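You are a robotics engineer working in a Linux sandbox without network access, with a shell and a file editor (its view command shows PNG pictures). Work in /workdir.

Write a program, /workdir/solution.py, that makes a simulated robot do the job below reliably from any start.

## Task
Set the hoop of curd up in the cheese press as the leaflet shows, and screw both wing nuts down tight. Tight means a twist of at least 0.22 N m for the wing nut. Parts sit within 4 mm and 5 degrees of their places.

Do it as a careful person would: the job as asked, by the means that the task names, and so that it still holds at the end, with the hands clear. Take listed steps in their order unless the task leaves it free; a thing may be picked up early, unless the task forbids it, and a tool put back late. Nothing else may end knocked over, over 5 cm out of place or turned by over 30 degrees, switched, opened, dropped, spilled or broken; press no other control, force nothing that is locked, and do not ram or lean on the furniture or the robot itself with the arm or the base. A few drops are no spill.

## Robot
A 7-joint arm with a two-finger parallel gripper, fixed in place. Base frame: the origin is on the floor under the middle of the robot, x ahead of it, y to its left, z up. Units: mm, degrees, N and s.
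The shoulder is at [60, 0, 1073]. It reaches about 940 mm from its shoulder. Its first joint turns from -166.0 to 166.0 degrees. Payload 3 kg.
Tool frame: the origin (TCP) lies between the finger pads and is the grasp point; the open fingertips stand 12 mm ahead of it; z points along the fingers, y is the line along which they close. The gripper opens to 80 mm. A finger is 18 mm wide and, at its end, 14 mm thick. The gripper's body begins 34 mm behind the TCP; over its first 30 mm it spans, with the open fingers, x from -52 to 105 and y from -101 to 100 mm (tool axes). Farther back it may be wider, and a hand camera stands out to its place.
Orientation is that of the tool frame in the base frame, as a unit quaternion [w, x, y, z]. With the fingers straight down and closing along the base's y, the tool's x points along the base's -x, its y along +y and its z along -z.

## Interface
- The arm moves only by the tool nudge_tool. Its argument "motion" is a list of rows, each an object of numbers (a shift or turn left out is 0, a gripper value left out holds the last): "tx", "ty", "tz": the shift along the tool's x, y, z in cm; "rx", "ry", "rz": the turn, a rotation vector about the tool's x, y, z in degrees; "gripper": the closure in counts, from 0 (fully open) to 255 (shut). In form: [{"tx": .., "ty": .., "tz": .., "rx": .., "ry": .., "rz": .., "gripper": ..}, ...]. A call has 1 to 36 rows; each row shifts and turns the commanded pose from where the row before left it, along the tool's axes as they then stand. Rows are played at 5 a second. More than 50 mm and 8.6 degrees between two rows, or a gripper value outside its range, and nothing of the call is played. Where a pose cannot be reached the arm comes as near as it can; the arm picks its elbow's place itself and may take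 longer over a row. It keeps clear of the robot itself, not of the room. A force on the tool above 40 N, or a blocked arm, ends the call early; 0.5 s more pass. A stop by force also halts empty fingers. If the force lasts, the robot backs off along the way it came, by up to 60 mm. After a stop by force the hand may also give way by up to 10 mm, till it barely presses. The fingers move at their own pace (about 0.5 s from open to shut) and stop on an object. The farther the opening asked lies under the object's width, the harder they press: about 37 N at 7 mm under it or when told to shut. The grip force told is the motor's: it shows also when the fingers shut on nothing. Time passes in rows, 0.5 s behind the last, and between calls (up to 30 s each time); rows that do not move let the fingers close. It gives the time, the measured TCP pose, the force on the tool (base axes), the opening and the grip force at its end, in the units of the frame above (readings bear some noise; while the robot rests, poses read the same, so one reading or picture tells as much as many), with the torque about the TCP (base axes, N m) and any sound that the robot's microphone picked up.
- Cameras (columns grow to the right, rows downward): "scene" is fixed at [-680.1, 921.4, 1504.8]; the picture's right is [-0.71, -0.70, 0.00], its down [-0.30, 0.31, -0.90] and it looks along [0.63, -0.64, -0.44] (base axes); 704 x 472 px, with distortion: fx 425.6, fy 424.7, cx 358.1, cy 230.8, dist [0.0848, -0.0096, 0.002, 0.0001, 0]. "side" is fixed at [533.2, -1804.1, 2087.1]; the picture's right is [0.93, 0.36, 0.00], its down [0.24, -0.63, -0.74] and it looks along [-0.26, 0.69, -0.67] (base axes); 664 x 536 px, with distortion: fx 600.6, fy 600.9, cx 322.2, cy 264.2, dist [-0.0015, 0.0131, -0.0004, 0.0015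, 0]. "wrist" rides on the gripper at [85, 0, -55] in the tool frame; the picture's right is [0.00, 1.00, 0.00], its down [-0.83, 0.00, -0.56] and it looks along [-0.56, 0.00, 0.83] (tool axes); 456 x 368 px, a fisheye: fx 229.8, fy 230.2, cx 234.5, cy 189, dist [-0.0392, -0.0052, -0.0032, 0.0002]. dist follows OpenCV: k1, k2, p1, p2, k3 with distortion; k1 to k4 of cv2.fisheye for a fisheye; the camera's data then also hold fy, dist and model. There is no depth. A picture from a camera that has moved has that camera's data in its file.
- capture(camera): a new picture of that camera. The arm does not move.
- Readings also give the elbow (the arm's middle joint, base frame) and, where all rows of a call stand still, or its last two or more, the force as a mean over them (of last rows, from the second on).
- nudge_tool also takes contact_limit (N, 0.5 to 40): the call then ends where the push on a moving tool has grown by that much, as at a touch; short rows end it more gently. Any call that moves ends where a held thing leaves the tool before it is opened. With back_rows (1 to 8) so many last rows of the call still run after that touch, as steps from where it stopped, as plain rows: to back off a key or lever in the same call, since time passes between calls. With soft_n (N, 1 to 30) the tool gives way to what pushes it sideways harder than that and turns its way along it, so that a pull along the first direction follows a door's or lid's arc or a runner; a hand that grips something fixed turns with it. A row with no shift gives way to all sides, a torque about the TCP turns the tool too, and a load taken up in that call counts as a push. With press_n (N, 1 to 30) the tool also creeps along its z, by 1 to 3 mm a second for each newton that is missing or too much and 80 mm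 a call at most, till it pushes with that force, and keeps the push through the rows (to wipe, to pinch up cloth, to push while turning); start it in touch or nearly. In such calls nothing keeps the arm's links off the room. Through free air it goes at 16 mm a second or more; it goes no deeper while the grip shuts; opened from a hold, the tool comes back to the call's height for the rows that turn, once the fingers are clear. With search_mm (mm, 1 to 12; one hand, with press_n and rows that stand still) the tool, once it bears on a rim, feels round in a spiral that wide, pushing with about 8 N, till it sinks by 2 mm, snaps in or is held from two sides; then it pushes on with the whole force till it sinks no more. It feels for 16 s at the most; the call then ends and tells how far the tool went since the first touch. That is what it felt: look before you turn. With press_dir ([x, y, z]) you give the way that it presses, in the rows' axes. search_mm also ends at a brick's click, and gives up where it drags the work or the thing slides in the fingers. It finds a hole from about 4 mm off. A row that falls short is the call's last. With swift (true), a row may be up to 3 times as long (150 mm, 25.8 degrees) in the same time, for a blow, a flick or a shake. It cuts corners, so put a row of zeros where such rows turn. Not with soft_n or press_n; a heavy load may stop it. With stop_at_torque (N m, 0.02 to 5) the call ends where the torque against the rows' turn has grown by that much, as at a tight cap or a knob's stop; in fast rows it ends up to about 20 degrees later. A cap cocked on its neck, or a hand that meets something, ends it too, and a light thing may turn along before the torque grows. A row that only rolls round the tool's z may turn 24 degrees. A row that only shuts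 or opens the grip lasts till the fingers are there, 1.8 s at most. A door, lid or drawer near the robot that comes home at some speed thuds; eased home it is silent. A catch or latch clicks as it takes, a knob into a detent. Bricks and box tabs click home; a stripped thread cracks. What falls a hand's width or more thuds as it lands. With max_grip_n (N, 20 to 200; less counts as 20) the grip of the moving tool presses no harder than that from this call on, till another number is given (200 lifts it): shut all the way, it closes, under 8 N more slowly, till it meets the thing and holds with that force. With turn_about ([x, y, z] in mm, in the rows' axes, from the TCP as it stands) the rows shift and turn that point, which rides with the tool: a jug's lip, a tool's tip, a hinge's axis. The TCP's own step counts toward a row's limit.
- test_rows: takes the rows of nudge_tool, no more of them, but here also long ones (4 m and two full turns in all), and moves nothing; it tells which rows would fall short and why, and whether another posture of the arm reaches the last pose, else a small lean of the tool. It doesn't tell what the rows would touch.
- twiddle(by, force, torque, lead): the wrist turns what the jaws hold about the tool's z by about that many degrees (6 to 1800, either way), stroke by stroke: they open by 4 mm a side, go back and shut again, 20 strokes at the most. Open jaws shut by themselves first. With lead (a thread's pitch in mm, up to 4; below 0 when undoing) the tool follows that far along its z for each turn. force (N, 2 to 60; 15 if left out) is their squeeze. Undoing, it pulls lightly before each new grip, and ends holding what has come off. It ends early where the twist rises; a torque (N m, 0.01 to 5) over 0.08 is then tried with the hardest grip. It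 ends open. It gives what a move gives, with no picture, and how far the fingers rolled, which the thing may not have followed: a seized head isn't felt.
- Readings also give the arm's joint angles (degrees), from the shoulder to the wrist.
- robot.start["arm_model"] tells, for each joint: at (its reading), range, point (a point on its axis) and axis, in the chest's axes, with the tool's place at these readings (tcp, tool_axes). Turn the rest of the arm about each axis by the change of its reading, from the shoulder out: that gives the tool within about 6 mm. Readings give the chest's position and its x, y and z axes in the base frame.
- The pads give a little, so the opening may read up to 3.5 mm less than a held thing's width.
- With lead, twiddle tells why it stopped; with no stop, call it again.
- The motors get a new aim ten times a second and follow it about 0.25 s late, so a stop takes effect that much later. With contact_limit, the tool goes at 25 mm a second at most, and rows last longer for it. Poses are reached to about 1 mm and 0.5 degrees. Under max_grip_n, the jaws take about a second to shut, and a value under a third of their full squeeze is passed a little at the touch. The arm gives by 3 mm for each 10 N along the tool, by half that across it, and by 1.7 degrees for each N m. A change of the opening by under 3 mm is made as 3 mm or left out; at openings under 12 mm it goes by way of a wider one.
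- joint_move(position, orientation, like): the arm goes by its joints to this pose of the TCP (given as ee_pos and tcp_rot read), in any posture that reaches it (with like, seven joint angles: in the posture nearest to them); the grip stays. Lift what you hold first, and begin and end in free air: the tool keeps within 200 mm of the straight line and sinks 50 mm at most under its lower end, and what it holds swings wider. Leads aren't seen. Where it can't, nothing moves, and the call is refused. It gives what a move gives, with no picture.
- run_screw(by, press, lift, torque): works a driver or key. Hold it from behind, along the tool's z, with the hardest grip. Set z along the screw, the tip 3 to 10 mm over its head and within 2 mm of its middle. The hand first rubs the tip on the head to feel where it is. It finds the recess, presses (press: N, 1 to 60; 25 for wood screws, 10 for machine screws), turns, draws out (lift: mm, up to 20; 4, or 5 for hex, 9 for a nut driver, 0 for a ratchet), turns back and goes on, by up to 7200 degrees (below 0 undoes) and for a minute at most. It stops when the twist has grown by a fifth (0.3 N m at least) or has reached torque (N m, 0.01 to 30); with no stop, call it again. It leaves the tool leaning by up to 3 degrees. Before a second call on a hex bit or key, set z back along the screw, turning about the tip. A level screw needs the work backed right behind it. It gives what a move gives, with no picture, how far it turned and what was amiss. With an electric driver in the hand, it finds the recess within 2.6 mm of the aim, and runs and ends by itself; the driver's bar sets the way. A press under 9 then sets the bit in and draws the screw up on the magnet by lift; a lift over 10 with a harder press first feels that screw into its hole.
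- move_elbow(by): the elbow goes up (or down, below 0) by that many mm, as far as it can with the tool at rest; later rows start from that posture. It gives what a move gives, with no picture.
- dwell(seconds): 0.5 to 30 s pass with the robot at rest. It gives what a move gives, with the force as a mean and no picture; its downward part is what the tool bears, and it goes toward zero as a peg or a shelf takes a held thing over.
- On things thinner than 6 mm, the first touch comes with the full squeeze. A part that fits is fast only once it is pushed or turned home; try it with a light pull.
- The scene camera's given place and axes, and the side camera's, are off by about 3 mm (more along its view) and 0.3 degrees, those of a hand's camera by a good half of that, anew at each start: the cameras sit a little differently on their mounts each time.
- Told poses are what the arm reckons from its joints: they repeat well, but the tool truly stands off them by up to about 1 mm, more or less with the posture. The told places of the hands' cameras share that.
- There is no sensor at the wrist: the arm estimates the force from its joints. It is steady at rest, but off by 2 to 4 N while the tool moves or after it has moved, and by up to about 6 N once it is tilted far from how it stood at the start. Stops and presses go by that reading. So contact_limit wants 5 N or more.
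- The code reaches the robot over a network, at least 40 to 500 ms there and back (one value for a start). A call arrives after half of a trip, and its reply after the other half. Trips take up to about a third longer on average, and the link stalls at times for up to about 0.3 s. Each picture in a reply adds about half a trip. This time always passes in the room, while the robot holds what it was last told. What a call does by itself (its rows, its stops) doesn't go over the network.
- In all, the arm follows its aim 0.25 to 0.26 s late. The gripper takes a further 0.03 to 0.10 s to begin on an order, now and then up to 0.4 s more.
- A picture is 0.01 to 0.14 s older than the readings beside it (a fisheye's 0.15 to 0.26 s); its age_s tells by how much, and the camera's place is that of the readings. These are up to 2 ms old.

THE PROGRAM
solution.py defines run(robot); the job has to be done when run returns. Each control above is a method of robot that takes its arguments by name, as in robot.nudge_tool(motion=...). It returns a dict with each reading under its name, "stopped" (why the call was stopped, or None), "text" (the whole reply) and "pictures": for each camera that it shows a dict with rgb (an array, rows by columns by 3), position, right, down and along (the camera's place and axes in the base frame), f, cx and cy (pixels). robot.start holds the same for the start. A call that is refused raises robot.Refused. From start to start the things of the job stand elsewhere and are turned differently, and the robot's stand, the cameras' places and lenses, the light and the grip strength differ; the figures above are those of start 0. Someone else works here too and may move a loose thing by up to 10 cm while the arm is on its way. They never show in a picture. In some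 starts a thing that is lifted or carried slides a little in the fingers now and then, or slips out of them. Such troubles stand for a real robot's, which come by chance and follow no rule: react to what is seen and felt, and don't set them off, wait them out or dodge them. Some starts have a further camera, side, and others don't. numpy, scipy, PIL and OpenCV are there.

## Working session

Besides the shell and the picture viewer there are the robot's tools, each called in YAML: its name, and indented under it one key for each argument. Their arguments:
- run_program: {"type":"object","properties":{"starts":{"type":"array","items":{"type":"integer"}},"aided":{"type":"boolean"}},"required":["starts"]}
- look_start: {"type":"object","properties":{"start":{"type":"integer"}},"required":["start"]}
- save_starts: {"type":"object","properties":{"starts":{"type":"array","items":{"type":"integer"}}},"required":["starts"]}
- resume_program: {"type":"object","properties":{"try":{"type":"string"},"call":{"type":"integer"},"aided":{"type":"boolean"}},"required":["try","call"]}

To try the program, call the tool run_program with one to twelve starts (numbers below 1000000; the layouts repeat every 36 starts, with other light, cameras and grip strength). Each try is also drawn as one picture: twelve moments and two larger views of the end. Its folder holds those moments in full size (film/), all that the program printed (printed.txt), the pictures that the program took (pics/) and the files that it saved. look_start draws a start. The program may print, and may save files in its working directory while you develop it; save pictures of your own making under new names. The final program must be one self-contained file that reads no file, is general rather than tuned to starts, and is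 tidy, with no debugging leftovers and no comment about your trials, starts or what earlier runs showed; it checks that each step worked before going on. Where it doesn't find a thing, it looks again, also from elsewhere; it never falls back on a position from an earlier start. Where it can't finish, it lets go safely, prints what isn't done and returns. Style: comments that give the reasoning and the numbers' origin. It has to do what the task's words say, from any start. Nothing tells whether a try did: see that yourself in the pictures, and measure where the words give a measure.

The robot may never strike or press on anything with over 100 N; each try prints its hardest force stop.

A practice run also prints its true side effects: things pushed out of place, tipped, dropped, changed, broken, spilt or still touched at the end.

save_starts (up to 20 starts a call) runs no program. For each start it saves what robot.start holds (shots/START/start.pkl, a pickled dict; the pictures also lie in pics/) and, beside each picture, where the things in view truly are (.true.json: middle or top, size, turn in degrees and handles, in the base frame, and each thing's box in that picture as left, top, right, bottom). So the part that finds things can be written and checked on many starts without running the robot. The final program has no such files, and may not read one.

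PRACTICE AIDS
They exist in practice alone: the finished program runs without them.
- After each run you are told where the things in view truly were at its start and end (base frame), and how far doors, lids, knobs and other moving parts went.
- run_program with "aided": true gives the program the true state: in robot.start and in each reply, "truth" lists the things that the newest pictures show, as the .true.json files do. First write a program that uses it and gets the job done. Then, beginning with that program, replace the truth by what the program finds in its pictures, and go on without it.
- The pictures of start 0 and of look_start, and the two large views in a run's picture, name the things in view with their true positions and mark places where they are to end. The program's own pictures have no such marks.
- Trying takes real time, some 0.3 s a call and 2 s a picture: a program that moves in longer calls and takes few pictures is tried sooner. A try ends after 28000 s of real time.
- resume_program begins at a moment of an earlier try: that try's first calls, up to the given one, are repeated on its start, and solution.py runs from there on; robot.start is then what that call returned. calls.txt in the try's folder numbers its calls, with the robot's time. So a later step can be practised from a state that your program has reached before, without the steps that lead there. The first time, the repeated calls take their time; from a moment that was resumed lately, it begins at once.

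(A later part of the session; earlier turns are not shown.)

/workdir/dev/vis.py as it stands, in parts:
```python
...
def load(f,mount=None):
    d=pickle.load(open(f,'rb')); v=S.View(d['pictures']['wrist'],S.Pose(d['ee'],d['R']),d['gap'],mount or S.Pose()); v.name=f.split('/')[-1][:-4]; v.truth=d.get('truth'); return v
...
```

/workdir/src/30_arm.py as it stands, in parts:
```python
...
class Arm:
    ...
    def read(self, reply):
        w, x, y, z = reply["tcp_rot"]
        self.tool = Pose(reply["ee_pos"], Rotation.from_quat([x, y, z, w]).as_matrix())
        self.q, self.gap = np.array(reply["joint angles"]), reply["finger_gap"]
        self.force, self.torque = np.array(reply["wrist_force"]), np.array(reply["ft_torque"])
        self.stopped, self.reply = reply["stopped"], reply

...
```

run_program:
  starts: [180,182,185,188,192,194,197,200,203,206,209,213]
  aided: true

```text
start 180: the program ran to its end; ended at 586 s after 349 calls; force stops 0; side effects: none; picture: runs/039_start180/film.png
truly, at the start (base frame, mm): press base middle [449.0, 484.0, 862.0], turned -45.0 degrees; drip pan middle [346.0, 636.0, 760.0], turned -45.0 degrees; drain cup middle [227.0, 504.0, 766.0], turned -26.0 degrees; cheese hoop middle [187.0, 651.0, 797.0], turned 125.0 degrees; follower disc middle [675.0, 322.0, 772.0], turned -45.0 degrees; pusher block middle [647.0, 226.0, 770.0], turned 116.0 degrees; cross bar middle [378.0, 357.0, 761.0], turned -45.0 degrees; press spring middle [593.0, 467.0, 767.0], turned 100.0 degrees; brass collar middle [502.0, 325.0, 768.0], turned -45.0 degrees; press spring middle [565.0, 251.0, 767.0], turned -48.0 degrees; brass collar middle [541.0, 286.0, 768.0], turned -45.0 degrees; wing nut middle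 [767.0, 289.0, 752.0], turned 159.0 degrees; wing nut middle [624.0, 147.0, 752.0], turned 88.0 degrees; parts board middle [421.0, 456.0, 755.0], turned -45.0 degrees
truly, at the end (base frame, mm): press base middle [449.0, 484.0, 862.0], turned -45.0 degrees; drip pan middle [449.0, 484.0, 785.0], turned -45.0 degrees; drain cup middle [451.0, 483.0, 795.0], turned -29.0 degrees; cheese hoop middle [450.0, 484.0, 831.0], turned 126.0 degrees; follower disc middle [636.0, 485.0, 782.0], turned -66.0 degrees; pusher block middle [647.0, 226.0, 770.0], turned 116.0 degrees; cross bar middle [378.0, 357.0, 761.0], turned -45.0 degrees; press spring middle [593.0, 467.0, 767.0], turned 100.0 degrees; brass collar middle [502.0, 325.0, 768.0], turned -45.0 degrees; press spring middle [565.0, 251.0, 767.0], turned -48.0 degrees; brass collar middle [541.0, 286.0, 768.0], turned -45.0 degrees; wing nut middle [767.0, 289.0, 752.0], turned 159.0 degrees; wing nut middle [624.0, 147.0, 752.0], turned 88.0 degrees; parts board middle [421.0, 456.0, 755.0], turned -45.0 degrees
follower: the follower isn't in the fingers
follower: the follower isn't in sight
follower: the follower isn't in sight
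follower: the follower isn't in sight
follower: the follower isn't in sight
follower: the follower isn't in sight
Stopped: the follower isn't in sight. Not done: follower, pusher block, cross bar, spring, spring, collar, collar, wing nut, wing nut, tightening the nuts.

start 182: the program ran to its end; ended at 552 s after 342 calls; force stops 0; side effects: none; picture: runs/039_start182/film.png
truly, at the start (base frame, mm): press base middle [626.0, 379.0, 862.0], turned -45.0 degrees; drip pan middle [523.0, 531.0, 760.0], turned -45.0 degrees; drain cup middle [438.0, 417.0, 766.0], turned -45.0 degrees; cheese hoop middle [325.0, 477.0, 797.0], turned 24.0 degrees; follower disc middle [935.0, 166.0, 766.0], turned -21.0 degrees; pusher block middle [788.0, 145.0, 770.0], turned -45.0 degrees; cross bar middle [555.0, 251.0, 761.0], turned -45.0 degrees; press spring middle [434.0, 259.0, 749.0], turned -49.0 degrees; brass collar middle [679.0, 219.0, 768.0], turned -45.0 degrees; press spring middle [760.0, 223.0, 767.0], turned -45.0 degrees; brass collar middle [718.0, 181.0, 768.0], turned -45.0 degrees; wing nut middle [749.0, 121.0, 764.0], turned -45.0 degrees; wing nut middle [807.0, 69.0, 752.0], turned 30.0 degrees; parts board middle [597.0, 350.0, 755.0], turned -45.0 degrees
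truly, at the end (base frame, mm): press base middle [626.0, 379.0, 862.0], turned -45.0 degrees; drip pan middle [624.0, 379.0, 785.0], turned 63.0 degrees; drain cup middle [625.0, 378.0, 795.0], turned -46.0 degrees; cheese hoop middle [626.0, 378.0, 831.0], turned 22.0 degrees; follower disc middle [528.0, 336.0, 783.0], turned -44.0 degrees; pusher block middle [788.0, 145.0, 770.0], turned -45.0 degrees; cross bar middle [555.0, 251.0, 761.0], turned -45.0 degrees; press spring middle [434.0, 259.0, 749.0], turned -49.0 degrees; brass collar middle [679.0, 219.0, 768.0], turned -45.0 degrees; press spring middle [760.0, 223.0, 767.0], turned -45.0 degrees; brass collar middle [718.0, 181.0, 768.0], turned -45.0 degrees; wing nut middle [749.0, 121.0, 764.0], turned -45.0 degrees; wing nut middle [807.0, 69.0, 752.0], turned 30.0 degrees; parts board middle [597.0, 350.0, 755.0], turned -45.0 degrees
follower: the follower isn't in the fingers
follower: the follower isn't in sight
follower: the follower isn't in sight
follower: the follower isn't in sight
follower: the follower isn't in sight
follower: the follower isn't in sight
Stopped: the follower isn't in sight. Not done: follower, pusher block, cross bar, spring, spring, collar, collar, wing nut, wing nut, tightening the nuts.

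start 185: the program ran to its end; ended at 843 s after 488 calls; force stops 0; side effects: none; picture: runs/039_start185/film.png
truly, at the start (base frame, mm): press base middle [484.0, 378.0, 862.0], turned -45.0 degrees; drip pan middle [382.0, 530.0, 760.0], turned -45.0 degrees; drain cup middle [297.0, 417.0, 766.0], turned -45.0 degrees; cheese hoop middle [268.0, 610.0, 797.0], turned 150.0 degrees; follower disc middle [767.0, 159.0, 767.0], turned 35.0 degrees; pusher block middle [627.0, 101.0, 770.0], turned -17.0 degrees; cross bar middle [412.0, 276.0, 761.0], turned -62.0 degrees; press spring middle [663.0, 337.0, 767.0], turned -90.0 degrees; brass collar middle [537.0, 219.0, 768.0], turned -45.0 degrees; press spring middle [741.0, 252.0, 767.0], turned 132.0 degrees; brass collar middle [576.0, 180.0, 768.0], turned -45.0 degrees; wing nut middle [647.0, 12.0, 752.0], turned -117.0 degrees; wing nut middle [552.0, 150.0, 764.0], turned 123.0 degrees
truly, at the end (base frame, mm): press base middle [485.0, 378.0, 862.0], turned -45.0 degrees; drip pan middle [485.0, 378.0, 785.0], turned -12.0 degrees; drain cup middle [485.0, 379.0, 795.0], turned -28.0 degrees; cheese hoop middle [485.0, 379.0, 831.0], turned 134.0 degrees; follower disc middle [486.0, 378.0, 866.0], turned 4.0 degrees; pusher block middle [486.0, 378.0, 888.0], turned -17.0 degrees; cross bar middle [486.0, 379.0, 915.0], turned -45.0 degrees; press spring middle [427.0, 437.0, 939.0], turned -89.0 degrees; brass collar middle [426.0, 436.0, 958.0], turned -39.0 degrees; press spring middle [543.0, 322.0, 939.0], turned 136.0 degrees; brass collar middle [543.0, 321.0, 958.0], turned -40.0 degrees; wing nut middle [515.0, 518.0, 760.0], turned -25.0 degrees;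 wing nut middle [543.0, 321.0, 980.0], turned -37.0 degrees; parts board middle [456.0, 350.0, 755.0], turned -45.0 degrees
cross bar: the cross bar isn't in the fingers
cross bar: the cross bar isn't in the fingers
spring: the spring isn't in the fingers
collar: the collar isn't in the fingers
wing nut: the wing nut isn't in the fingers

start 188: the program ran to its end; ended at 499 s after 313 calls; force stops 0; side effects: none; picture: runs/039_start188/film.png
truly, at the start (base frame, mm): press base middle [520.0, 484.0, 862.0], turned -45.0 degrees; drip pan middle [417.0, 636.0, 760.0], turned -45.0 degrees; drain cup middle [332.0, 523.0, 766.0], turned -45.0 degrees; cheese hoop middle [263.0, 676.0, 797.0], turned 11.0 degrees; follower disc middle [786.0, 337.0, 772.0], turned 80.0 degrees; pusher block middle [742.0, 182.0, 758.0], turned 40.0 degrees; cross bar middle [449.0, 357.0, 761.0], turned -45.0 degrees; press spring middle [675.0, 432.0, 767.0], turned 148.0 degrees; brass collar middle [573.0, 325.0, 768.0], turned -45.0 degrees; press spring middle [668.0, 139.0, 755.0], turned -136.0 degrees; wing nut middle [679.0, 219.0, 764.0], turned 20.0 degrees; wing nut middle [618.0, 174.0, 764.0], turned 53.0 degrees; parts board middle [491.0, 456.0, 755.0], turned -45.0 degrees
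truly, at the end (base frame, mm): press base middle [520.0, 484.0, 862.0], turned -45.0 degrees; drip pan middle [520.0, 485.0, 785.0], turned -75.0 degrees; drain cup middle [520.0, 484.0, 795.0], turned -43.0 degrees; cheese hoop middle [520.0, 485.0, 831.0], turned 10.0 degrees; follower disc middle [520.0, 484.0, 866.0], turned 92.0 degrees; pusher block middle [520.0, 484.0, 888.0], turned 40.0 degrees; cross bar middle [616.0, 568.0, 755.0], turned -44.0 degrees; press spring middle [675.0, 432.0, 767.0], turned 148.0 degrees; brass collar middle [573.0, 325.0, 768.0], turned -45.0 degrees; press spring middle [668.0, 139.0, 755.0], turned -136.0 degrees; brass collar middle [612.0, 286.0, 768.0], turned -45.0 degrees; wing nut middle [679.0, 219.0, 764.0], turned 19.0 degrees; wing nut middle [618.0, 174.0, 764.0], turned 53.0 degrees; parts board middle [491.0, 456.0, 755.0], turned -45.0 degrees
follower: the follower isn't in the fingers
cross bar: the cross bar isn't in the fingers
cross bar: the cross bar isn't in the fingers
cross bar: no way to bring the cross bar to its place
cross bar: no way to grip the cross bar
cross bar: no way to grip the cross bar
cross bar: no way to grip the cross bar
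Stopped: no way to grip the cross bar. Not done: cross bar, spring, spring, collar, collar, wing nut, wing nut, tightening the nuts.

start 192: the program ran to its end; ended at 694 s after 433 calls; force stops 0; side effects: none; picture: runs/039_start192/film.png
truly, at the start (base frame, mm): press base middle [590.0, 343.0, 862.0], turned -45.0 degrees; drip pan middle [393.0, 580.0, 760.0], turned 120.0 degrees; drain cup middle [403.0, 382.0, 766.0], turned -45.0 degrees; cheese hoop middle [291.0, 448.0, 797.0], turned -5.0 degrees; follower disc middle [781.0, 194.0, 772.0], turned 172.0 degrees; pusher block middle [733.0, 91.0, 770.0], turned -148.0 degrees; cross bar middle [520.0, 216.0, 761.0], turned -45.0 degrees; press spring middle [670.0, 37.0, 767.0], turned -126.0 degrees; brass collar middle [643.0, 184.0, 768.0], turned -45.0 degrees; press spring middle [886.0, 117.0, 755.0], turned -66.0 degrees; brass collar middle [682.0, 145.0, 768.0], turned -45.0 degrees; wing nut middle [633.0, 103.0, 764.0], turned -45.0 degrees; wing nut middle [761.0, 48.0, 764.0], turned 45.0 degrees
truly, at the end (base frame, mm): press base middle [591.0, 344.0, 862.0], turned -45.0 degrees; drip pan middle [591.0, 345.0, 785.0], turned -163.0 degrees; drain cup middle [591.0, 343.0, 795.0], turned -48.0 degrees; cheese hoop middle [592.0, 343.0, 831.0], turned 9.0 degrees; follower disc middle [592.0, 343.0, 866.0], turned 156.0 degrees; pusher block middle [592.0, 343.0, 888.0], turned -149.0 degrees; cross bar middle [591.0, 343.0, 915.0], turned -45.0 degrees; press spring middle [534.0, 401.0, 939.0], turned -120.0 degrees; brass collar middle [534.0, 402.0, 958.0], turned -48.0 degrees; press spring middle [649.0, 285.0, 939.0], turned -76.0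 degrees; brass collar middle [649.0, 285.0, 958.0], turned -10.0 degrees; wing nut middle [533.0, 402.0, 980.0], turned 135.0 degrees; wing nut middle [649.0, 286.0, 980.0], turned -97.0 degrees; parts board middle [562.0, 315.0, 755.0], turned -45.0 degrees
spring: the spring isn't in the fingers
collar: the collar isn't in the fingers
collar: the collar isn't in the fingers

start 194: the program ran to its end; ended at 698 s after 393 calls; force stops 0; side effects: none; picture: runs/039_start194/film.png
truly, at the start (base frame, mm): press base middle [449.0, 555.0, 862.0], turned -45.0 degrees; drip pan middle [346.0, 707.0, 760.0], turned -45.0 degrees; drain cup middle [243.0, 553.0, 766.0], turned -108.0 degrees; cheese hoop middle [157.0, 690.0, 797.0], turned 5.0 degrees; follower disc middle [675.0, 393.0, 772.0], turned -45.0 degrees; pusher block middle [744.0, 326.0, 758.0], turned -54.0 degrees; cross bar middle [378.0, 428.0, 761.0], turned -45.0 degrees; press spring middle [560.0, 468.0, 767.0], turned 103.0 degrees; brass collar middle [502.0, 396.0, 768.0], turned -45.0 degrees; press spring middle [572.0, 243.0, 767.0], turned -109.0 degrees; brass collar middle [541.0, 357.0, 768.0], turned -45.0 degrees; wing nut middle [655.0, 259.0, 752.0], turned -115.0 degrees; wing nut middle [621.0, 333.0, 764.0], turned -93.0 degrees
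truly, at the end (base frame, mm): press base middle [449.0, 555.0, 862.0], turned -45.0 degrees; drip pan middle [448.0, 554.0, 785.0], turned -45.0 degrees; drain cup middle [449.0, 555.0, 795.0], turned -108.0 degrees; cheese hoop middle [448.0, 555.0, 831.0], turned 5.0 degrees; follower disc middle [448.0, 555.0, 866.0], turned -16.0 degrees; pusher block middle [448.0, 555.0, 888.0], turned -55.0 degrees; cross bar middle [448.0, 555.0, 915.0], turned -45.0 degrees; press spring middle [508.0, 674.0, 749.0], turned -135.0 degrees; brass collar middle [502.0, 396.0, 768.0], turned -45.0 degrees; press spring middle [390.0, 614.0, 936.0], turned -111.0 degrees; brass collar middle [541.0, 357.0, 768.0], turned -45.0 degrees; wing nut middle [655.0, 259.0, 752.0], turned -115.0 degrees; wing nut middle [621.0, 333.0, 764.0], turned -93.0 degrees; parts board middle [421.0, 527.0, 755.0], turned -45.0 degrees
spring: the spring isn't in the fingers
spring: no way to grip the spring
spring: no way to grip the spring
spring: no way to grip the spring
spring: no way to grip the spring
spring: no way to grip the spring
spring: no way to grip the spring
Stopped: no way to grip the spring. Not done: spring, collar, collar, wing nut, wing nut, tightening the nuts.

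start 197: the program ran to its end; ended at 900 s after 593 calls; force stops 0; side effects: none; picture: runs/039_start197/film.png
truly, at the start (base frame, mm): press base middle [590.0, 343.0, 862.0], turned -45.0 degrees; drip pan middle [400.0, 583.0, 760.0], turned -49.0 degrees; drain cup middle [403.0, 382.0, 766.0], turned -45.0 degrees; cheese hoop middle [331.0, 464.0, 797.0], turned 48.0 degrees; follower disc middle [791.0, 202.0, 772.0], turned -73.0 degrees; pusher block middle [791.0, 31.0, 758.0], turned 80.0 degrees; cross bar middle [520.0, 216.0, 761.0], turned -45.0 degrees; press spring middle [688.0, 25.0, 767.0], turned -131.0 degrees; brass collar middle [643.0, 184.0, 768.0], turned -45.0 degrees; press spring middle [698.0, 98.0, 767.0], turned 164.0 degrees; brass collar middle [682.0, 145.0, 768.0], turned -45.0 degrees; wing nut middle [633.0, 103.0, 764.0], turned -45.0 degrees; wing nut middle [887.0, 124.0, 752.0], turned 101.0 degrees; parts board middle [562.0, 315.0, 755.0], turned -45.0 degrees
truly, at the end (base frame, mm): press base middle [590.0, 342.0, 862.0], turned -45.0 degrees; drip pan middle [589.0, 342.0, 785.0], turned 13.0 degrees; drain cup middle [589.0, 341.0, 795.0], turned -47.0 degrees; cheese hoop middle [589.0, 341.0, 831.0], turned 48.0 degrees; follower disc middle [590.0, 341.0, 866.0], turned -72.0 degrees; pusher block middle [591.0, 341.0, 888.0], turned 65.0 degrees; cross bar middle [590.0, 342.0, 915.0], turned -45.0 degrees; press spring middle [648.0, 284.0, 939.0], turned -114.0 degrees; brass collar middle [532.0, 400.0, 958.0], turned -44.0 degrees; press spring middle [532.0, 399.0, 939.0], turned 163.0 degrees; brass collar middle [648.0, 284.0, 958.0], turned -56.0 degrees;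 wing nut middle [532.0, 400.0, 980.0], turned -64.0 degrees; wing nut middle [648.0, 284.0, 980.0], turned 84.0 degrees; parts board middle [562.0, 315.0, 755.0], turned -45.0 degrees
spring: the spring isn't in the fingers
wing nut: the wing nut isn't in the fingers
wing nut: the wing nut isn't in the fingers

start 200: the program ran to its end; ended at 474 s after 354 calls; force stops 0; side effects: none; picture: runs/039_start200/film.png
truly, at the start (base frame, mm): press base middle [555.0, 379.0, 862.0], turned -45.0 degrees; drip pan middle [452.0, 531.0, 760.0], turned -45.0 degrees; drain cup middle [349.0, 390.0, 766.0], turned 125.0 degrees; cheese hoop middle [273.0, 508.0, 797.0], turned -111.0 degrees; follower disc middle [781.0, 216.0, 772.0], turned -45.0 degrees; pusher block middle [725.0, 26.0, 758.0], turned 23.0 degrees; cross bar middle [484.0, 251.0, 761.0], turned -45.0 degrees; press spring middle [697.0, 372.0, 767.0], turned 70.0 degrees; brass collar middle [608.0, 219.0, 768.0], turned -45.0 degrees; press spring middle [732.0, 101.0, 767.0], turned 102.0 degrees; brass collar middle [647.0, 181.0, 768.0], turned -45.0 degrees; wing nut middle [812.0, 124.0, 752.0], turned -139.0 degrees; wing nut middle [706.0, 160.0, 764.0], turned 48.0 degrees
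truly, at the end (base frame, mm): press base middle [555.0, 379.0, 862.0], turned -45.0 degrees; drip pan middle [556.0, 380.0, 785.0], turned 62.0 degrees; drain cup middle [555.0, 379.0, 795.0], turned 127.0 degrees; cheese hoop middle [555.0, 379.0, 831.0], turned -109.0 degrees; follower disc middle [556.0, 379.0, 866.0], turned -60.0 degrees; pusher block middle [556.0, 378.0, 888.0], turned 23.0 degrees; cross bar middle [556.0, 380.0, 915.0], turned -45.0 degrees; press spring middle [497.0, 437.0, 939.0], turned 74.0 degrees; brass collar middle [497.0, 437.0, 958.0], turned -45.0 degrees; press spring middle [613.0, 321.0, 939.0], turned 104.0 degrees; brass collar middle [614.0, 321.0, 958.0], turned -45.0 degrees; wing nut middle [613.0, 321.0, 980.0], turned 99.0 degrees; wing nut middle [497.0, 437.0, 980.0], turned -54.0 degrees; parts board middle [527.0, 350.0, 755.0], turned -45.0 degrees

start 203: the program ran to its end; ended at 873 s after 505 calls; force stops 0; side effects: none; picture: runs/039_start203/film.png
truly, at the start (base frame, mm): press base middle [449.0, 555.0, 862.0], turned -45.0 degrees; drip pan middle [346.0, 707.0, 760.0], turned -45.0 degrees; drain cup middle [262.0, 594.0, 766.0], turned -45.0 degrees; cheese hoop middle [260.0, 800.0, 797.0], turned -124.0 degrees; follower disc middle [658.0, 425.0, 772.0], turned 146.0 degrees; pusher block middle [612.0, 322.0, 770.0], turned -45.0 degrees; cross bar middle [378.0, 428.0, 761.0], turned -45.0 degrees; press spring middle [405.0, 336.0, 767.0], turned 20.0 degrees; brass collar middle [502.0, 396.0, 768.0], turned -45.0 degrees; press spring middle [745.0, 351.0, 755.0], turned 11.0 degrees; brass collar middle [541.0, 357.0, 768.0], turned -45.0 degrees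; wing nut middle [533.0, 276.0, 764.0], turned -93.0 degrees; wing nut middle [634.0, 231.0, 752.0], turned 138.0 degrees; parts board middle [421.0, 527.0, 755.0], turned -45.0 degrees
truly, at the end (base frame, mm): press base middle [449.0, 555.0, 862.0], turned -45.0 degrees; drip pan middle [450.0, 555.0, 785.0], turned -27.0 degrees; drain cup middle [449.0, 555.0, 795.0], turned -46.0 degrees; cheese hoop middle [449.0, 555.0, 831.0], turned -124.0 degrees; follower disc middle [451.0, 556.0, 866.0], turned 146.0 degrees; pusher block middle [451.0, 556.0, 888.0], turned -178.0 degrees; cross bar middle [308.0, 654.0, 776.0], turned -44.0 degrees; press spring middle [405.0, 336.0, 767.0], turned 20.0 degrees; brass collar middle [502.0, 396.0, 768.0], turned -45.0 degrees; press spring middle [745.0, 351.0, 755.0], turned 11.0 degrees; brass collar middle [541.0, 357.0, 768.0], turned -45.0 degrees; wing nut middle [533.0, 276.0, 764.0], turned -93.0 degrees; wing nut middle [634.0, 231.0, 752.0], turned 138.0 degrees; parts board middle [421.0, 527.0, 755.0], turned -45.0 degrees
pusher block: the pusher block isn't in the fingers
pusher block: no way to grip the pusher block
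cross bar: the cross bar isn't in the fingers
cross bar: the cross bar isn't in the fingers
cross bar: the cross bar isn't in sight
cross bar: the cross bar isn't in sight
cross bar: the cross bar isn't in sight
cross bar: the cross bar isn't in sight
Stopped: the cross bar isn't in sight. Not done: cross bar, spring, spring, collar, collar, wing nut, wing nut, tightening the nuts.

start 206: the program ran to its end; ended at 548 s after 325 calls; force stops 0; side effects: press follower on the floor; picture: runs/039_start206/film.png
truly, at the start (base frame, mm): press base middle [555.0, 449.0, 862.0], turned -45.0 degrees; drip pan middle [453.0, 601.0, 760.0], turned -45.0 degrees; drain cup middle [368.0, 488.0, 766.0], turned -45.0 degrees; cheese hoop middle [272.0, 602.0, 797.0], turned -158.0 degrees; follower disc middle [856.0, 248.0, 767.0], turned 159.0 degrees; pusher block middle [749.0, 288.0, 770.0], turned -152.0 degrees; cross bar middle [484.0, 322.0, 761.0], turned -45.0 degrees; press spring middle [594.0, 190.0, 767.0], turned 124.0 degrees; brass collar middle [608.0, 290.0, 768.0], turned -45.0 degrees; press spring middle [739.0, 353.0, 767.0], turned -179.0 degrees; brass collar middle [647.0, 251.0, 768.0], turned -45.0 degrees; wing nut middle [782.0, 146.0, 752.0], turned 22.0 degrees; wing nut middle [665.0, 190.0, 764.0], turned -180.0 degrees
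truly, at the end (base frame, mm): press base middle [555.0, 449.0, 862.0], turned -45.0 degrees; drip pan middle [554.0, 450.0, 785.0], turned 31.0 degrees; drain cup middle [555.0, 449.0, 795.0], turned -45.0 degrees; cheese hoop middle [554.0, 448.0, 831.0], turned -158.0 degrees; follower disc middle [319.0, 179.0, 20.0], turned 53.0 degrees; pusher block middle [749.0, 288.0, 770.0], turned -152.0 degrees; cross bar middle [484.0, 321.0, 761.0], turned -45.0 degrees; press spring middle [594.0, 190.0, 767.0], turned 124.0 degrees; brass collar middle [608.0, 290.0, 768.0], turned -45.0 degrees; press spring middle [739.0, 353.0, 767.0], turned -179.0 degrees; brass collar middle [647.0, 251.0, 768.0], turned -45.0 degrees; wing nut middle [782.0, 146.0, 752.0], turned 22.0 degrees; wing nut middle [665.0, 190.0, 764.0], turned -180.0 degrees; parts board middle [527.0, 421.0, 755.0], turned -45.0 degrees
follower: no way to bring the follower to its place
follower: the follower isn't in the fingers
follower: the follower isn't in sight
follower: the follower isn't in sight
follower: the follower isn't in sight
follower: the follower isn't in sight
Stopped: the follower isn't in sight. Not done: follower, pusher block, cross bar, spring, spring, collar, collar, wing nut, wing nut, tightening the nuts.

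start 209: the program ran to its end; ended at 574 s after 386 calls; force stops 0; side effects: none; picture: runs/039_start209/film.png
truly, at the start (base frame, mm): press base middle [626.0, 378.0, 862.0], turned -45.0 degrees; drip pan middle [523.0, 530.0, 760.0], turned -45.0 degrees; drain cup middle [438.0, 417.0, 766.0], turned -45.0 degrees; cheese hoop middle [391.0, 528.0, 797.0], turned -45.0 degrees; follower disc middle [929.0, 182.0, 768.0], turned -135.0 degrees; pusher block middle [812.0, 100.0, 770.0], turned 53.0 degrees; cross bar middle [571.0, 264.0, 761.0], turned 137.0 degrees; press spring middle [764.0, 308.0, 767.0], turned -30.0 degrees; brass collar middle [679.0, 219.0, 768.0], turned -45.0 degrees; press spring middle [863.0, 228.0, 767.0], turned 65.0 degrees; brass collar middle [718.0, 180.0, 768.0], turned -45.0 degrees; wing nut middle [789.0, 168.0, 764.0], turned -70.0 degrees; wing nut middle [733.0, 126.0, 764.0], turned 127.0 degrees
truly, at the end (base frame, mm): press base middle [626.0, 379.0, 862.0], turned -45.0 degrees; drip pan middle [625.0, 379.0, 785.0], turned 63.0 degrees; drain cup middle [626.0, 378.0, 795.0], turned -43.0 degrees; cheese hoop middle [626.0, 378.0, 831.0], turned -44.0 degrees; follower disc middle [627.0, 378.0, 866.0], turned -149.0 degrees; pusher block middle [626.0, 379.0, 888.0], turned 53.0 degrees; cross bar middle [627.0, 379.0, 915.0], turned 135.0 degrees; press spring middle [567.0, 437.0, 939.0], turned -46.0 degrees; brass collar middle [568.0, 436.0, 958.0], turned -46.0 degrees; press spring middle [684.0, 321.0, 939.0], turned 68.0 degrees; brass collar middle [684.0, 321.0, 958.0], turned -45.0 degrees; wing nut middle [568.0, 437.0, 980.0], turned 114.0 degrees;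 wing nut middle [684.0, 320.0, 980.0], turned 98.0 degrees; parts board middle [597.0, 350.0, 755.0], turned -45.0 degrees
collar: the collar isn't in the fingers

start 213: the program ran to its end; ended at 1207 s after 587 calls; force stops 0; side effects: none; picture: runs/039_start213/film.png
truly, at the start (base frame, mm): press base middle [590.0, 343.0, 862.0], turned -45.0 degrees; drip pan middle [488.0, 495.0, 760.0], turned -45.0 degrees; drain cup middle [377.0, 397.0, 766.0], turned -89.0 degrees; cheese hoop middle [392.0, 584.0, 797.0], turned -47.0 degrees; follower disc middle [847.0, 187.0, 772.0], turned 172.0 degrees; pusher block middle [808.0, 37.0, 762.0], turned -144.0 degrees; cross bar middle [520.0, 216.0, 761.0], turned -45.0 degrees; press spring middle [750.0, 285.0, 767.0], turned -29.0 degrees; brass collar middle [643.0, 184.0, 768.0], turned -45.0 degrees; press spring middle [783.0, -2.0, 755.0], turned -26.0 degrees; brass collar middle [682.0, 145.0, 768.0], turned -45.0 degrees; wing nut middle [730.0, 205.0, 764.0], turned -27.0 degrees; wing nut middle [746.0, 108.0, 764.0], turned -123.0 degrees
truly, at the end (base frame, mm): press base middle [588.0, 341.0, 862.0], turned -45.0 degrees; drip pan middle [588.0, 341.0, 785.0], turned -47.0 degrees; drain cup middle [588.0, 341.0, 795.0], turned -90.0 degrees; cheese hoop middle [589.0, 341.0, 831.0], turned -78.0 degrees; follower disc middle [589.0, 340.0, 866.0], turned 111.0 degrees; pusher block middle [589.0, 340.0, 888.0], turned -57.0 degrees; cross bar middle [588.0, 341.0, 915.0], turned -45.0 degrees; press spring middle [531.0, 399.0, 939.0], turned -27.0 degrees; brass collar middle [530.0, 399.0, 958.0], turned -45.0 degrees; press spring middle [646.0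, 282.0, 939.0], turned -19.0 degrees; brass collar middle [646.0, 283.0, 958.0], turned -59.0 degrees; wing nut middle [646.0, 283.0, 980.0], turned 149.0 degrees; wing nut middle [530.0, 399.0, 980.0], turned 117.0 degrees; parts board middle [562.0, 315.0, 755.0], turned -45.0 degrees
hoop: the hoop isn't in the fingers
follower: the follower isn't in the fingers
pusher block: the pusher block isn't in the fingers
cross bar: the cross bar isn't in the fingers
spring: the spring isn't in the fingers
spring: the spring isn't in the fingers
```

```bash
cd /workdir; for s in 180 182 185 188 192 194 197 200 203 206 209 213; do echo "== $s"; grep -A0 "DROP\|free_hand at\|low_way\|STOP [a-zA-Z]" runs/039_start$s/log.txt | grep -v "STOP None\|contact_limit\|stop_at" | awk '/low_way/{last=$0;next} {if(last)print last; last=""; print}' | cut -c1-140 | head -16; done
```

```text
== 180
--
--
--
[  91  154.3] low_way 9 rows to [160.  40.  52.] 
--
[  93  160.4] DROP follower at [ 93.5  38.8 270.5]
--
[  94  161.9] free_hand at [ 93.7  38.9 270.3]
--
[ 105  177.0] free_hand at [  1.6  27.7 300. ]
--
[ 153  257.6] free_hand at [-189.8   40.1  290.1]
--
[ 201  337.7] free_hand at [-190.5   40.   291. ]
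--
[ 249  418.7] free_hand at [-190.5   39.1  291.6]
== 182
--
--
--
--
[  94  146.6] low_way 37 rows to [-200.  -65.   95.] 
[  95  154.3] DROP follower at [-73.  -69.7 109.5]
--
[  96  156.2] free_hand at [-73.1 -69.7 109.5]
--
[ 146  239.0] free_hand at [-190.    39.5  291.2]
--
[ 194  315.4] free_hand at [-190.6   38.9  291.8]
--
[ 242  390.9] free_hand at [-191.1   38.6  292.9]
--
--
== 185
--
--
--
[  85  148.3] low_way 12 rows to [160.  -0.  65.] 
--
--
[ 108  189.9] low_way 10 rows to [160.  40.  50.] 
--
--
[ 129  226.0] low_way 17 rows to [-200.   -65.    23.9] 
[ 130  228.4]    nudge_tool {} STOP stopped in row 8: the held thing left the tool; the commanded pose is now the measured one F [-0.2, -0.2
--
[ 131  229.9] free_hand at [ -29.  -130.6   32.1]
--
[ 152  265.8] low_way 15 rows to [160.   -0.   83.9] 
[ 153  268.5] DROP cross bar at [ 78.  -99.8  91.5]
== 188
--
--
--
[  93  137.6] low_way 31 rows to [-80. -40.  65.] 
[  94  142.1] DROP follower at [ 164.7 -129.8   78.5]
--
[  95  143.1] free_hand at [ 164.3 -129.6   78.3]
--
[ 116  174.1] low_way 10 rows to [ 80. -40.  65.] 
--
--
[ 138  208.7] low_way 14 rows to [ 80. -40.  63.] 
--
[ 161  242.4] low_way 16 rows to [-200.   -65.    23.8] 
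[ 162  244.8] DROP cross bar at [ -76.1 -129.3   29. ]
--
== 192
--
--
--
[  86  147.1] low_way 11 rows to [ 80. -40.  65.] 
--
--
[ 111  185.5] low_way 9 rows to [160.  40.  50.] 
--
--
[ 132  218.5] low_way 18 rows to [-200.   -65.    23.8] 
--
--
[ 148  243.2] low_way 7 rows to [-200.    -0.    53.9] 
--
[ 206  315.3] low_way 26 rows to [-160.  -40.   30.] 
--
== 194
--
--
[  88  153.1] low_way 8 rows to [160.   40.   65.1] 
--
--
[ 112  192.6] low_way 12 rows to [160.   40.   63.1] 
--
--
[ 132  226.2] low_way 15 rows to [-200.   -65.    23.8] 
--
--
[ 148  251.2] low_way 7 rows to [-200.   -0.   54.] 
--
[ 202  351.8] low_way 4 rows to [160.  40.  47.] 
--
[ 204  358.7] DROP spring at [-83.2  38.8 253.7]
== 197
--
--
[  90  128.2] low_way 11 rows to [ 80. -40.  65.] 
--
--
[ 115  163.3] low_way 12 rows to [160.  40.  50.] 
--
--
[ 139  196.3] low_way 15 rows to [-200.   -65.    23.8] 
--
--
[ 155  218.4] low_way 7 rows to [-200.    -0.    53.9] 
--
[ 194  265.9] low_way 24 rows to [-160.  -40.   30.] 
--
[ 196  274.5] DROP spring at [-91.8 -67.8 240.7]
== 200
--
--
--
[  87  122.2] low_way 11 rows to [120. -40.  65.] 
--
--
[ 108  154.4] low_way 13 rows to [120. -40.  63.] 
--
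--
[ 131  185.3] low_way 17 rows to [-200.   -65.    23.8] 
--
--
[ 148  206.8] low_way 7 rows to [-200.    -0.    53.9] 
--
[ 218  280.6] low_way None cpu3.3
--
== 203
--
--
--
[  94  143.2] low_way 8 rows to [160.  40.  52.] 
--
--
[ 113  177.0] low_way 9 rows to [160.  40.  50.] 
--
[ 115  181.4] DROP pusher block at [159.5  39.2 164.8]
--
[ 116  182.4] free_hand at [159.3  39.4 164.7]
--
[ 127  196.8] free_hand at [ -1.4  27.7 299.6]
--
[ 170  289.6] free_hand at [143.  108.7  88.8]
--
== 206
--
--
--
[  86  145.8] low_way None 
--
[  87  147.5] free_hand at [353.6 109.1  65.9]
--
--
[ 115  201.8] low_way 5 rows to [-160.   -0.   35.] 
--
[ 117  207.6] DROP follower at [-39.9  29.8 270.5]
--
[ 118  209.1] free_hand at [-39.7  29.7 270.2]
--
--
[ 131  228.6] free_hand at [  0.3  25.4 300.1]
== 209
--
--
--
--
[ 100  145.3] low_way None 
--
--
[ 117  177.4] low_way 2 rows to [-200.  -40.   35.] 
--
--
[ 142  211.7] low_way 10 rows to [160.  40.  50.] 
--
--
[ 168  247.6] low_way 18 rows to [-200.   -65.    23.8] 
--
--
== 213
--
--
[  68  134.8]    nudge_tool {} STOP stopped in row 5: the held thing left the tool; the commanded pose is now the measured one F [1.2, 0.3, 
--
[  69  136.2] free_hand at [-299.5   28.5  124.6]
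--
--
[ 112  224.8] low_way 31 rows to [-80. -40.  65.] 
[ 113  227.6]    nudge_tool {} STOP stopped in row 7: the held thing left the tool; the commanded pose is now the measured one F [1.7, -0.1,
--
[ 114  229.1] free_hand at [292.3  42.6  78.2]
--
[ 135  270.4] low_way 33 rows to [-80. -40.  65.] 
--
--
--
```

```bash
cd /workdir; cat > dev/drops.py <<'EOF'
# drops.py RUNPREFIX : every drop or slip, where the hand was, and where the part truly lay afterwards (board axes; aided runs)
import sys,glob,re,pickle,numpy as np
NM={'follower':'follower disc','cross bar':'cross bar','pusher block':'pusher block','spring':'press spring','collar':'brass collar','wing nut':'wing nut','hoop':'cheese hoop','drain cup':'drain cup','drip pan':'drip pan'}
for d in sorted(glob.glob(f'/workdir/runs/{sys.argv[1]}_*')):
    L=open(d+'/log.txt').read().split('\n'); looks=sorted(int(f[-8:-4]) for f in glob.glob(d+'/L*.pkl')); real=False
    for i,l in enumerate(L):
        m=re.match(r"\[ *(\d+) .*check_grip TROUBLE the (.*) isn't in the fingers",l)
        if not m: continue
        n,name=int(m[1]),m[2]; inj=any('DROP' in x for x in L[i-2:i]); at=next(x for x in L[i:] if 'free_hand at' in x).split('at')[-1]
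        nxt=next((x[14:70] for x in L[i+1:] if ' relocate ' in x or 'done' in x or ('TROUBLE' in x and 'fingers' not in x)),'')
        seen={}
        for k in [k for k in looks if k>n][:4]:
            p=pickle.load(open(f'{d}/L{k:04d}.pkl','rb')); _,bp,bR=p['state']['board']
            old=[t[1] for t in p['state']['stack']]
            for j,t in enumerate(x for x in p['truth'] or [] if x['name']==NM[name]):
                c=bR.T@(np.array(t['centre'])-bp); seen[tuple((c/10).round())]=f"{c.round().astype(int)}t{t['tilt']}"
        print(d[-3:],n,'inj ' if inj else 'REAL',name,'from',at,'->',' '.join(seen.values()),'|',nxt)
EOF
python3 dev/drops.py 039
```

```text
180 94 inj  follower from  [ 93.7  38.9 270.3] -> [131 172  30]t48 | pick TROUBLE the follower isn't in sight
182 96 inj  follower from  [-73.1 -69.7 109.5] -> [-40 -59  31]t17 | pick TROUBLE the follower isn't in sight
185 131 REAL cross bar from  [ -29.  -130.6   32.1] -> [  15 -123    9]t0 | relocate cross bar tilt0.6/0 err[1.8 0.7 0.2] dyaw0.4 mo
185 154 inj  cross bar from  [  77.5 -100.1   91.4] -> [  31 -115    9]t0 | relocate cross bar tilt0.4/0 err[1.9 0.2 0. ] dyaw0.2 mo
185 262 inj  spring from  [147.2  24.  270.2] -> [-83  40 185]t1 [175  18  15]t0 | relocate spring tilt0.0/0 err[0.7 0.2 0.4] moved 0.2 
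185 322 inj  collar from  [-199.5   -0.5  169.4] -> [-195   18    4]t0 [204 -35  16]t0 | relocate collar tilt0.0/0 err[ 0.3  0.4 -0.1] moved 1.1 
185 404 REAL wing nut from  [-199.5   -0.9   29.1] -> [ 373 -104    0]t0 [-194   16   12]t0 | relocate wing nut tilt0.0/0 err[ 0.6 -0.4 -0.7] dyaw0.2 
188 95 inj  follower from  [ 164.3 -129.6   78.3] -> [ 209 -131   20]t0 | relocate follower tilt0.2/0 err[-0.   0.3 -0.2] moved 1.
188 163 inj  cross bar from  [ -76.3 -129.4   29.1] -> [ -55 -129    9]t0 | relocate cross bar tilt0.0/0 err[ 1.   0.6 -0.6] dyaw0.1
188 187 inj  cross bar from  [-198.2   -0.8  226.2] -> [-201    1   22]t7 | relocate cross bar tilt0.0/7 err[ -2.1   2.1 -13.2] dyaw
192 233 inj  spring from  [146.7   6.3 270.7] -> [-83  39 186]t0 [186 -16  15]t0 | relocate spring tilt0.0/0 err[ 2.6 -0.9  0.3] moved 1.7 
192 290 inj  collar from  [  48.6 -130.2   39.6] -> [  98 -118    4]t0 [204 -34  16]t0 | relocate collar tilt0.0/0 err[ 1.2 -1.  -0.1] moved 0.6 
192 340 inj  collar from  [ 82.8  40.9 239.7] -> [-83  39 202]t3 [237 -31   4]t0 | relocate collar tilt0.0/0 err[ 1.  -0.8  0. ] moved 1.1 
194 205 inj  spring from  [-83.1  38.8 253.7] -> [-44 166  -3]t90 [307 -92  15]t0 | relocate spring tilt0.0/0 err[-0.5 -1.6 -0.8] moved 1.2 
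197 197 inj  spring from  [-92.  -67.6 240.6] -> [ 293 -115   15]t0 [-110  -61   15]t0 | relocate spring tilt0.0/0 err[ 0.6 -0.3 -0.5] moved 0.8 
197 326 inj  wing nut from  [-197.4   40.   239. ] -> [-201   41   12]t0 [363  96   0]t0 | relocate wing nut tilt0.0/0 err[-0.1 -1.2 -0.8] dyaw-0.9
197 406 inj  wing nut from  [ 71.3   6.9 243. ] -> [-83  38 228]t0 [ 60 -38  15]t46 | relocate None cpu5.0
203 116 inj  pusher block from  [159.3  39.4 164.7] -> [203 112  18]t180 | relocate pusher block tilt180.0/180 err[ 0.6  1.2 -0.3] 
203 276 inj  cross bar from  [-125.4 -130.9   61.6] -> [ -94 -132    9]t0 | relocate cross bar tilt0.0/0 err[-1.4  1.4  0.4] dyaw-0.
203 300 inj  cross bar from  [-125.8   14.5  270. ] -> [-170    9   24]t9 | pick TROUBLE the cross bar isn't in sight
206 118 inj  follower from  [-39.7  29.7 270.2] -> [  23 -318 -732]t0 | pick TROUBLE the follower isn't in sight
209 276 inj  collar from  [ 146.9 -130.2   80.2] -> [ 148 -106    4]t0 [205 -34  16]t0 | relocate collar tilt0.0/0 err[-0.   0.5 -0.5] moved 0.9 
213 69 REAL hoop from  [-299.5   28.5  124.6] -> [-312   60   45]t0 | relocate hoop tilt0.2/0 err[-0.2 -1.  -0.5] moved 1.3 
213 114 REAL follower from  [292.3  42.6  78.2] -> [291  93  20]t0 | relocate follower tilt0.7/0 err[ 0.6  0.2 -1. ] moved 2.
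213 177 inj  pusher block from  [-195.8  -74.2  129.3] -> [-168 -119   18]t180 | relocate pusher block tilt180.0/180 err[ 0.5 -0.5 -0.3] 
213 285 REAL cross bar from  [ -23.7 -130.4   30.5] -> [  11 -129    9]t0 | relocate cross bar tilt0.1/0 err[ 1.1 -0.6 -0.8] dyaw0.0
213 379 inj  spring from  [159.2  75.   97.7] -> [154 109  15]t0 [387 -65   3]t0 | relocate spring tilt0.0/0 err[-1.1  0.3 -0.7] moved 2.6 
213 404 inj  spring from  [162.9  39.8  96.5] -> [161  40  15]t0 [387 -65   3]t0 | relocate spring tilt0.0/0 err[-1.4 -0.4 -0.4] moved 2.1 
```

```bash
cd /workdir; sed -n '/^\[ 404/,$p' runs/039_start185/log.txt | grep -v "^     " | cut -c1-230 | head -60
```

```text
[ 404  688.4] check_grip TROUBLE the wing nut isn't in the fingers
[ 404  688.4] pick TROUBLE the wing nut isn't in the fingers
[ 404  688.4] put_in TROUBLE the wing nut isn't in the fingers
[ 404  688.4] free_hand at [-199.5   -0.9   29.1]
[ 417  711.0] sight_press True press base tilt0.0/0 err[ 1.4  0.3 -0.3] dyaw0.2 
[ 417  711.0] survey 
[ 417  711.0] decide wing nut tilt0 at[ 374.  -103.6   -0.5] lean0 pitch0 cost0.0 gap37 press=True steps1 
[ 421  720.0] relocate wing nut tilt0.0/0 err[ 0.6 -0.4 -0.7] dyaw0.2 moved 0.5 
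[ 423  724.9]    nudge_tool {'contact_limit': 6} STOP stopped in row 10: the force on the tool changed by as much as was asked; the commanded pose now lies on the row's line, as far along as the tool got F [-0.3, 1.1, 2.0] T [-0.1
[ 426  728.2] gap 19.2 tool z 754.4
[ 426  728.2] low_way 31 rows to [-200.    -0.    56.7] 
[ 427  736.7] gap 19.2 tool z 811.4
[ 427  736.7] pick gap 19.2 F[-0.2 -1.3 -0.9] cpu2.4
[ 430  741.8] sight_held score 0.66 wing nut tilt0.2/0 err[ 0.  -0.  -1.1] dyaw0.5 slid [-0.   0.   0.2 -0.1  0.  -0.1] 
[ 430  741.8] sight_press True press base tilt0.0/0 err[ 1.4 -1.  -0.3] dyaw-0.0 
[ 437  750.6]    nudge_tool {'contact_limit': 6} STOP stopped in row 5: the force on the tool changed by as much as was asked; the commanded pose now lies on the row's line, as far along as the tool got F [-2.6, 1.6, -3.8] T [-0.0
[ 437  750.6] lower True off [-0.6  0.1 -0.5 -0.1  0.2  0. ] F[-2.6  1.6 -3.8] gap 18.9 q[ -6.  17.  59. 120. -19.  52. -58.] 
[ 438  755.5] start_thread T[0.05, 0.07, -0.18] F[-0.1 -1.  -0.1] q7 98.8 held [-1.6  0.  15. ] 
[ 443  761.3] sight_press True press base tilt0.0/0 err[ 1.7 -1.4 -0.3] dyaw-0.0 
[ 443  761.3] sight_seated score 0.28 wing nut tilt0.8/0 err[ 97.7 -62.7 216.3] dyaw-56.3 in press [ 82.    0.2 216.9] 
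[ 443  761.3] put_in ==== done wing nut cpu2.9
[ 443  761.3] decide wing nut tilt0 at[-193.3   15.9   11.5] lean0 pitch0 cost103.0 gap21 press=False steps1 
[ 447  769.2] relocate wing nut tilt0.0/0 err[ 1.3  0.7 -0.6] dyaw-0.3 moved 1.6 
[ 452  777.1] gap 3.5 tool z 775.1
[ 452  777.1] low_way 5 rows to [-200.   -65.    26.6] 
[ 453  779.2] gap 3.5 tool z 792.0
[ 453  779.2] pick gap 3.5 F[ 0.1  0.2 -1.3] 
[ 456  781.6] sight_held score 0.34 wing nut tilt0.4/0 err[0.9 0.2 0.2] dyaw0.1 slid [-0.   0.1 -0.6  0.  -0.  -0.1] 
[ 457  785.4] lower True off [ 1.3 -0.2  0.2  0.1 -0.2  0. ] F[-2.3 -0.8  0.1] gap 3.5 q[ 32.  28.  28. 138. -40.  21.  65.] 
[ 460  789.8] decide wing nut tilt0 at[-198.9  -64.2   11.6] lean0 pitch0 cost0.0 gap37 press=True steps1 
[ 464  794.3] relocate wing nut tilt0.0/0 err[ 0.4  0.1 -0.5] dyaw0.2 moved 0.5 
[ 469  802.7] gap 19.2 tool z 766.6
[ 469  802.7] low_way 26 rows to [160.   -0.   43.6] 
[ 470  809.8] gap 19.2 tool z 800.8
[ 470  809.8] pick gap 19.2 F[ 0.8 -1.9  0.5] cpu1.9
[ 473  814.9] sight_held score 0.38 wing nut tilt0.2/0 err[-0.8 -0.1  0.2] dyaw-6.7 slid [ 0.   0.7  0.5 -0.   0.   0.4] 
[ 473  814.9] sight_press True press base tilt0.0/0 err[ 1.2 -0.7 -0.3] dyaw0.1 
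[ 479  822.6]    nudge_tool {'contact_limit': 6} STOP stopped in row 5: the force on the tool changed by as much as was asked; the commanded pose now lies on the row's line, as far along as the tool got F [-0.6, -3.6, -0.2] T [0.1
[ 480  826.6]    nudge_tool {'press_n': 3, 'search_mm': 4} STOP stopped in row 2: it sank and bears again, or is held from two sides; the commanded pose is now the measured one F [-1.3, -1.1, -0.5] T [0.21, -0.12, -0.2] gap 19.2 q
[ 481  828.1]    nudge_tool {'contact_limit': 6} STOP stopped in row 3: the force on the tool changed by as much as was asked; the commanded pose now lies on the row's line, as far along as the tool got F [-1.5, -1.4, 0.4] T [0.23
[ 481  828.1] lower True off [-0.3 -0.5  0.3 -0.  -0.  -0. ] F[-1.5 -1.4  0.4] gap 19.2 q[-21.  20.  57. 117. -21.  54. -57.] 
[ 482  833.0] start_thread T[0.03, 0.05, -0.1] F[ 1.1  6.5 -0.7] q7 98.1 held [ 0.3  0.7 15.3] 
[ 487  839.6] sight_press True press base tilt0.0/0 err[ 0.4  0.6 -0.3] dyaw0.3 
[ 487  839.6] sight_seated score 0.67 wing nut tilt0.9/0 err[ 0.9  0.4 -0.2] dyaw-0.1 in press [-82.   -0.3 216.5] 
[ 487  839.6] put_in ==== done wing nut cpu3.3
[ 488  842.5] END cpu 53.29565604
```

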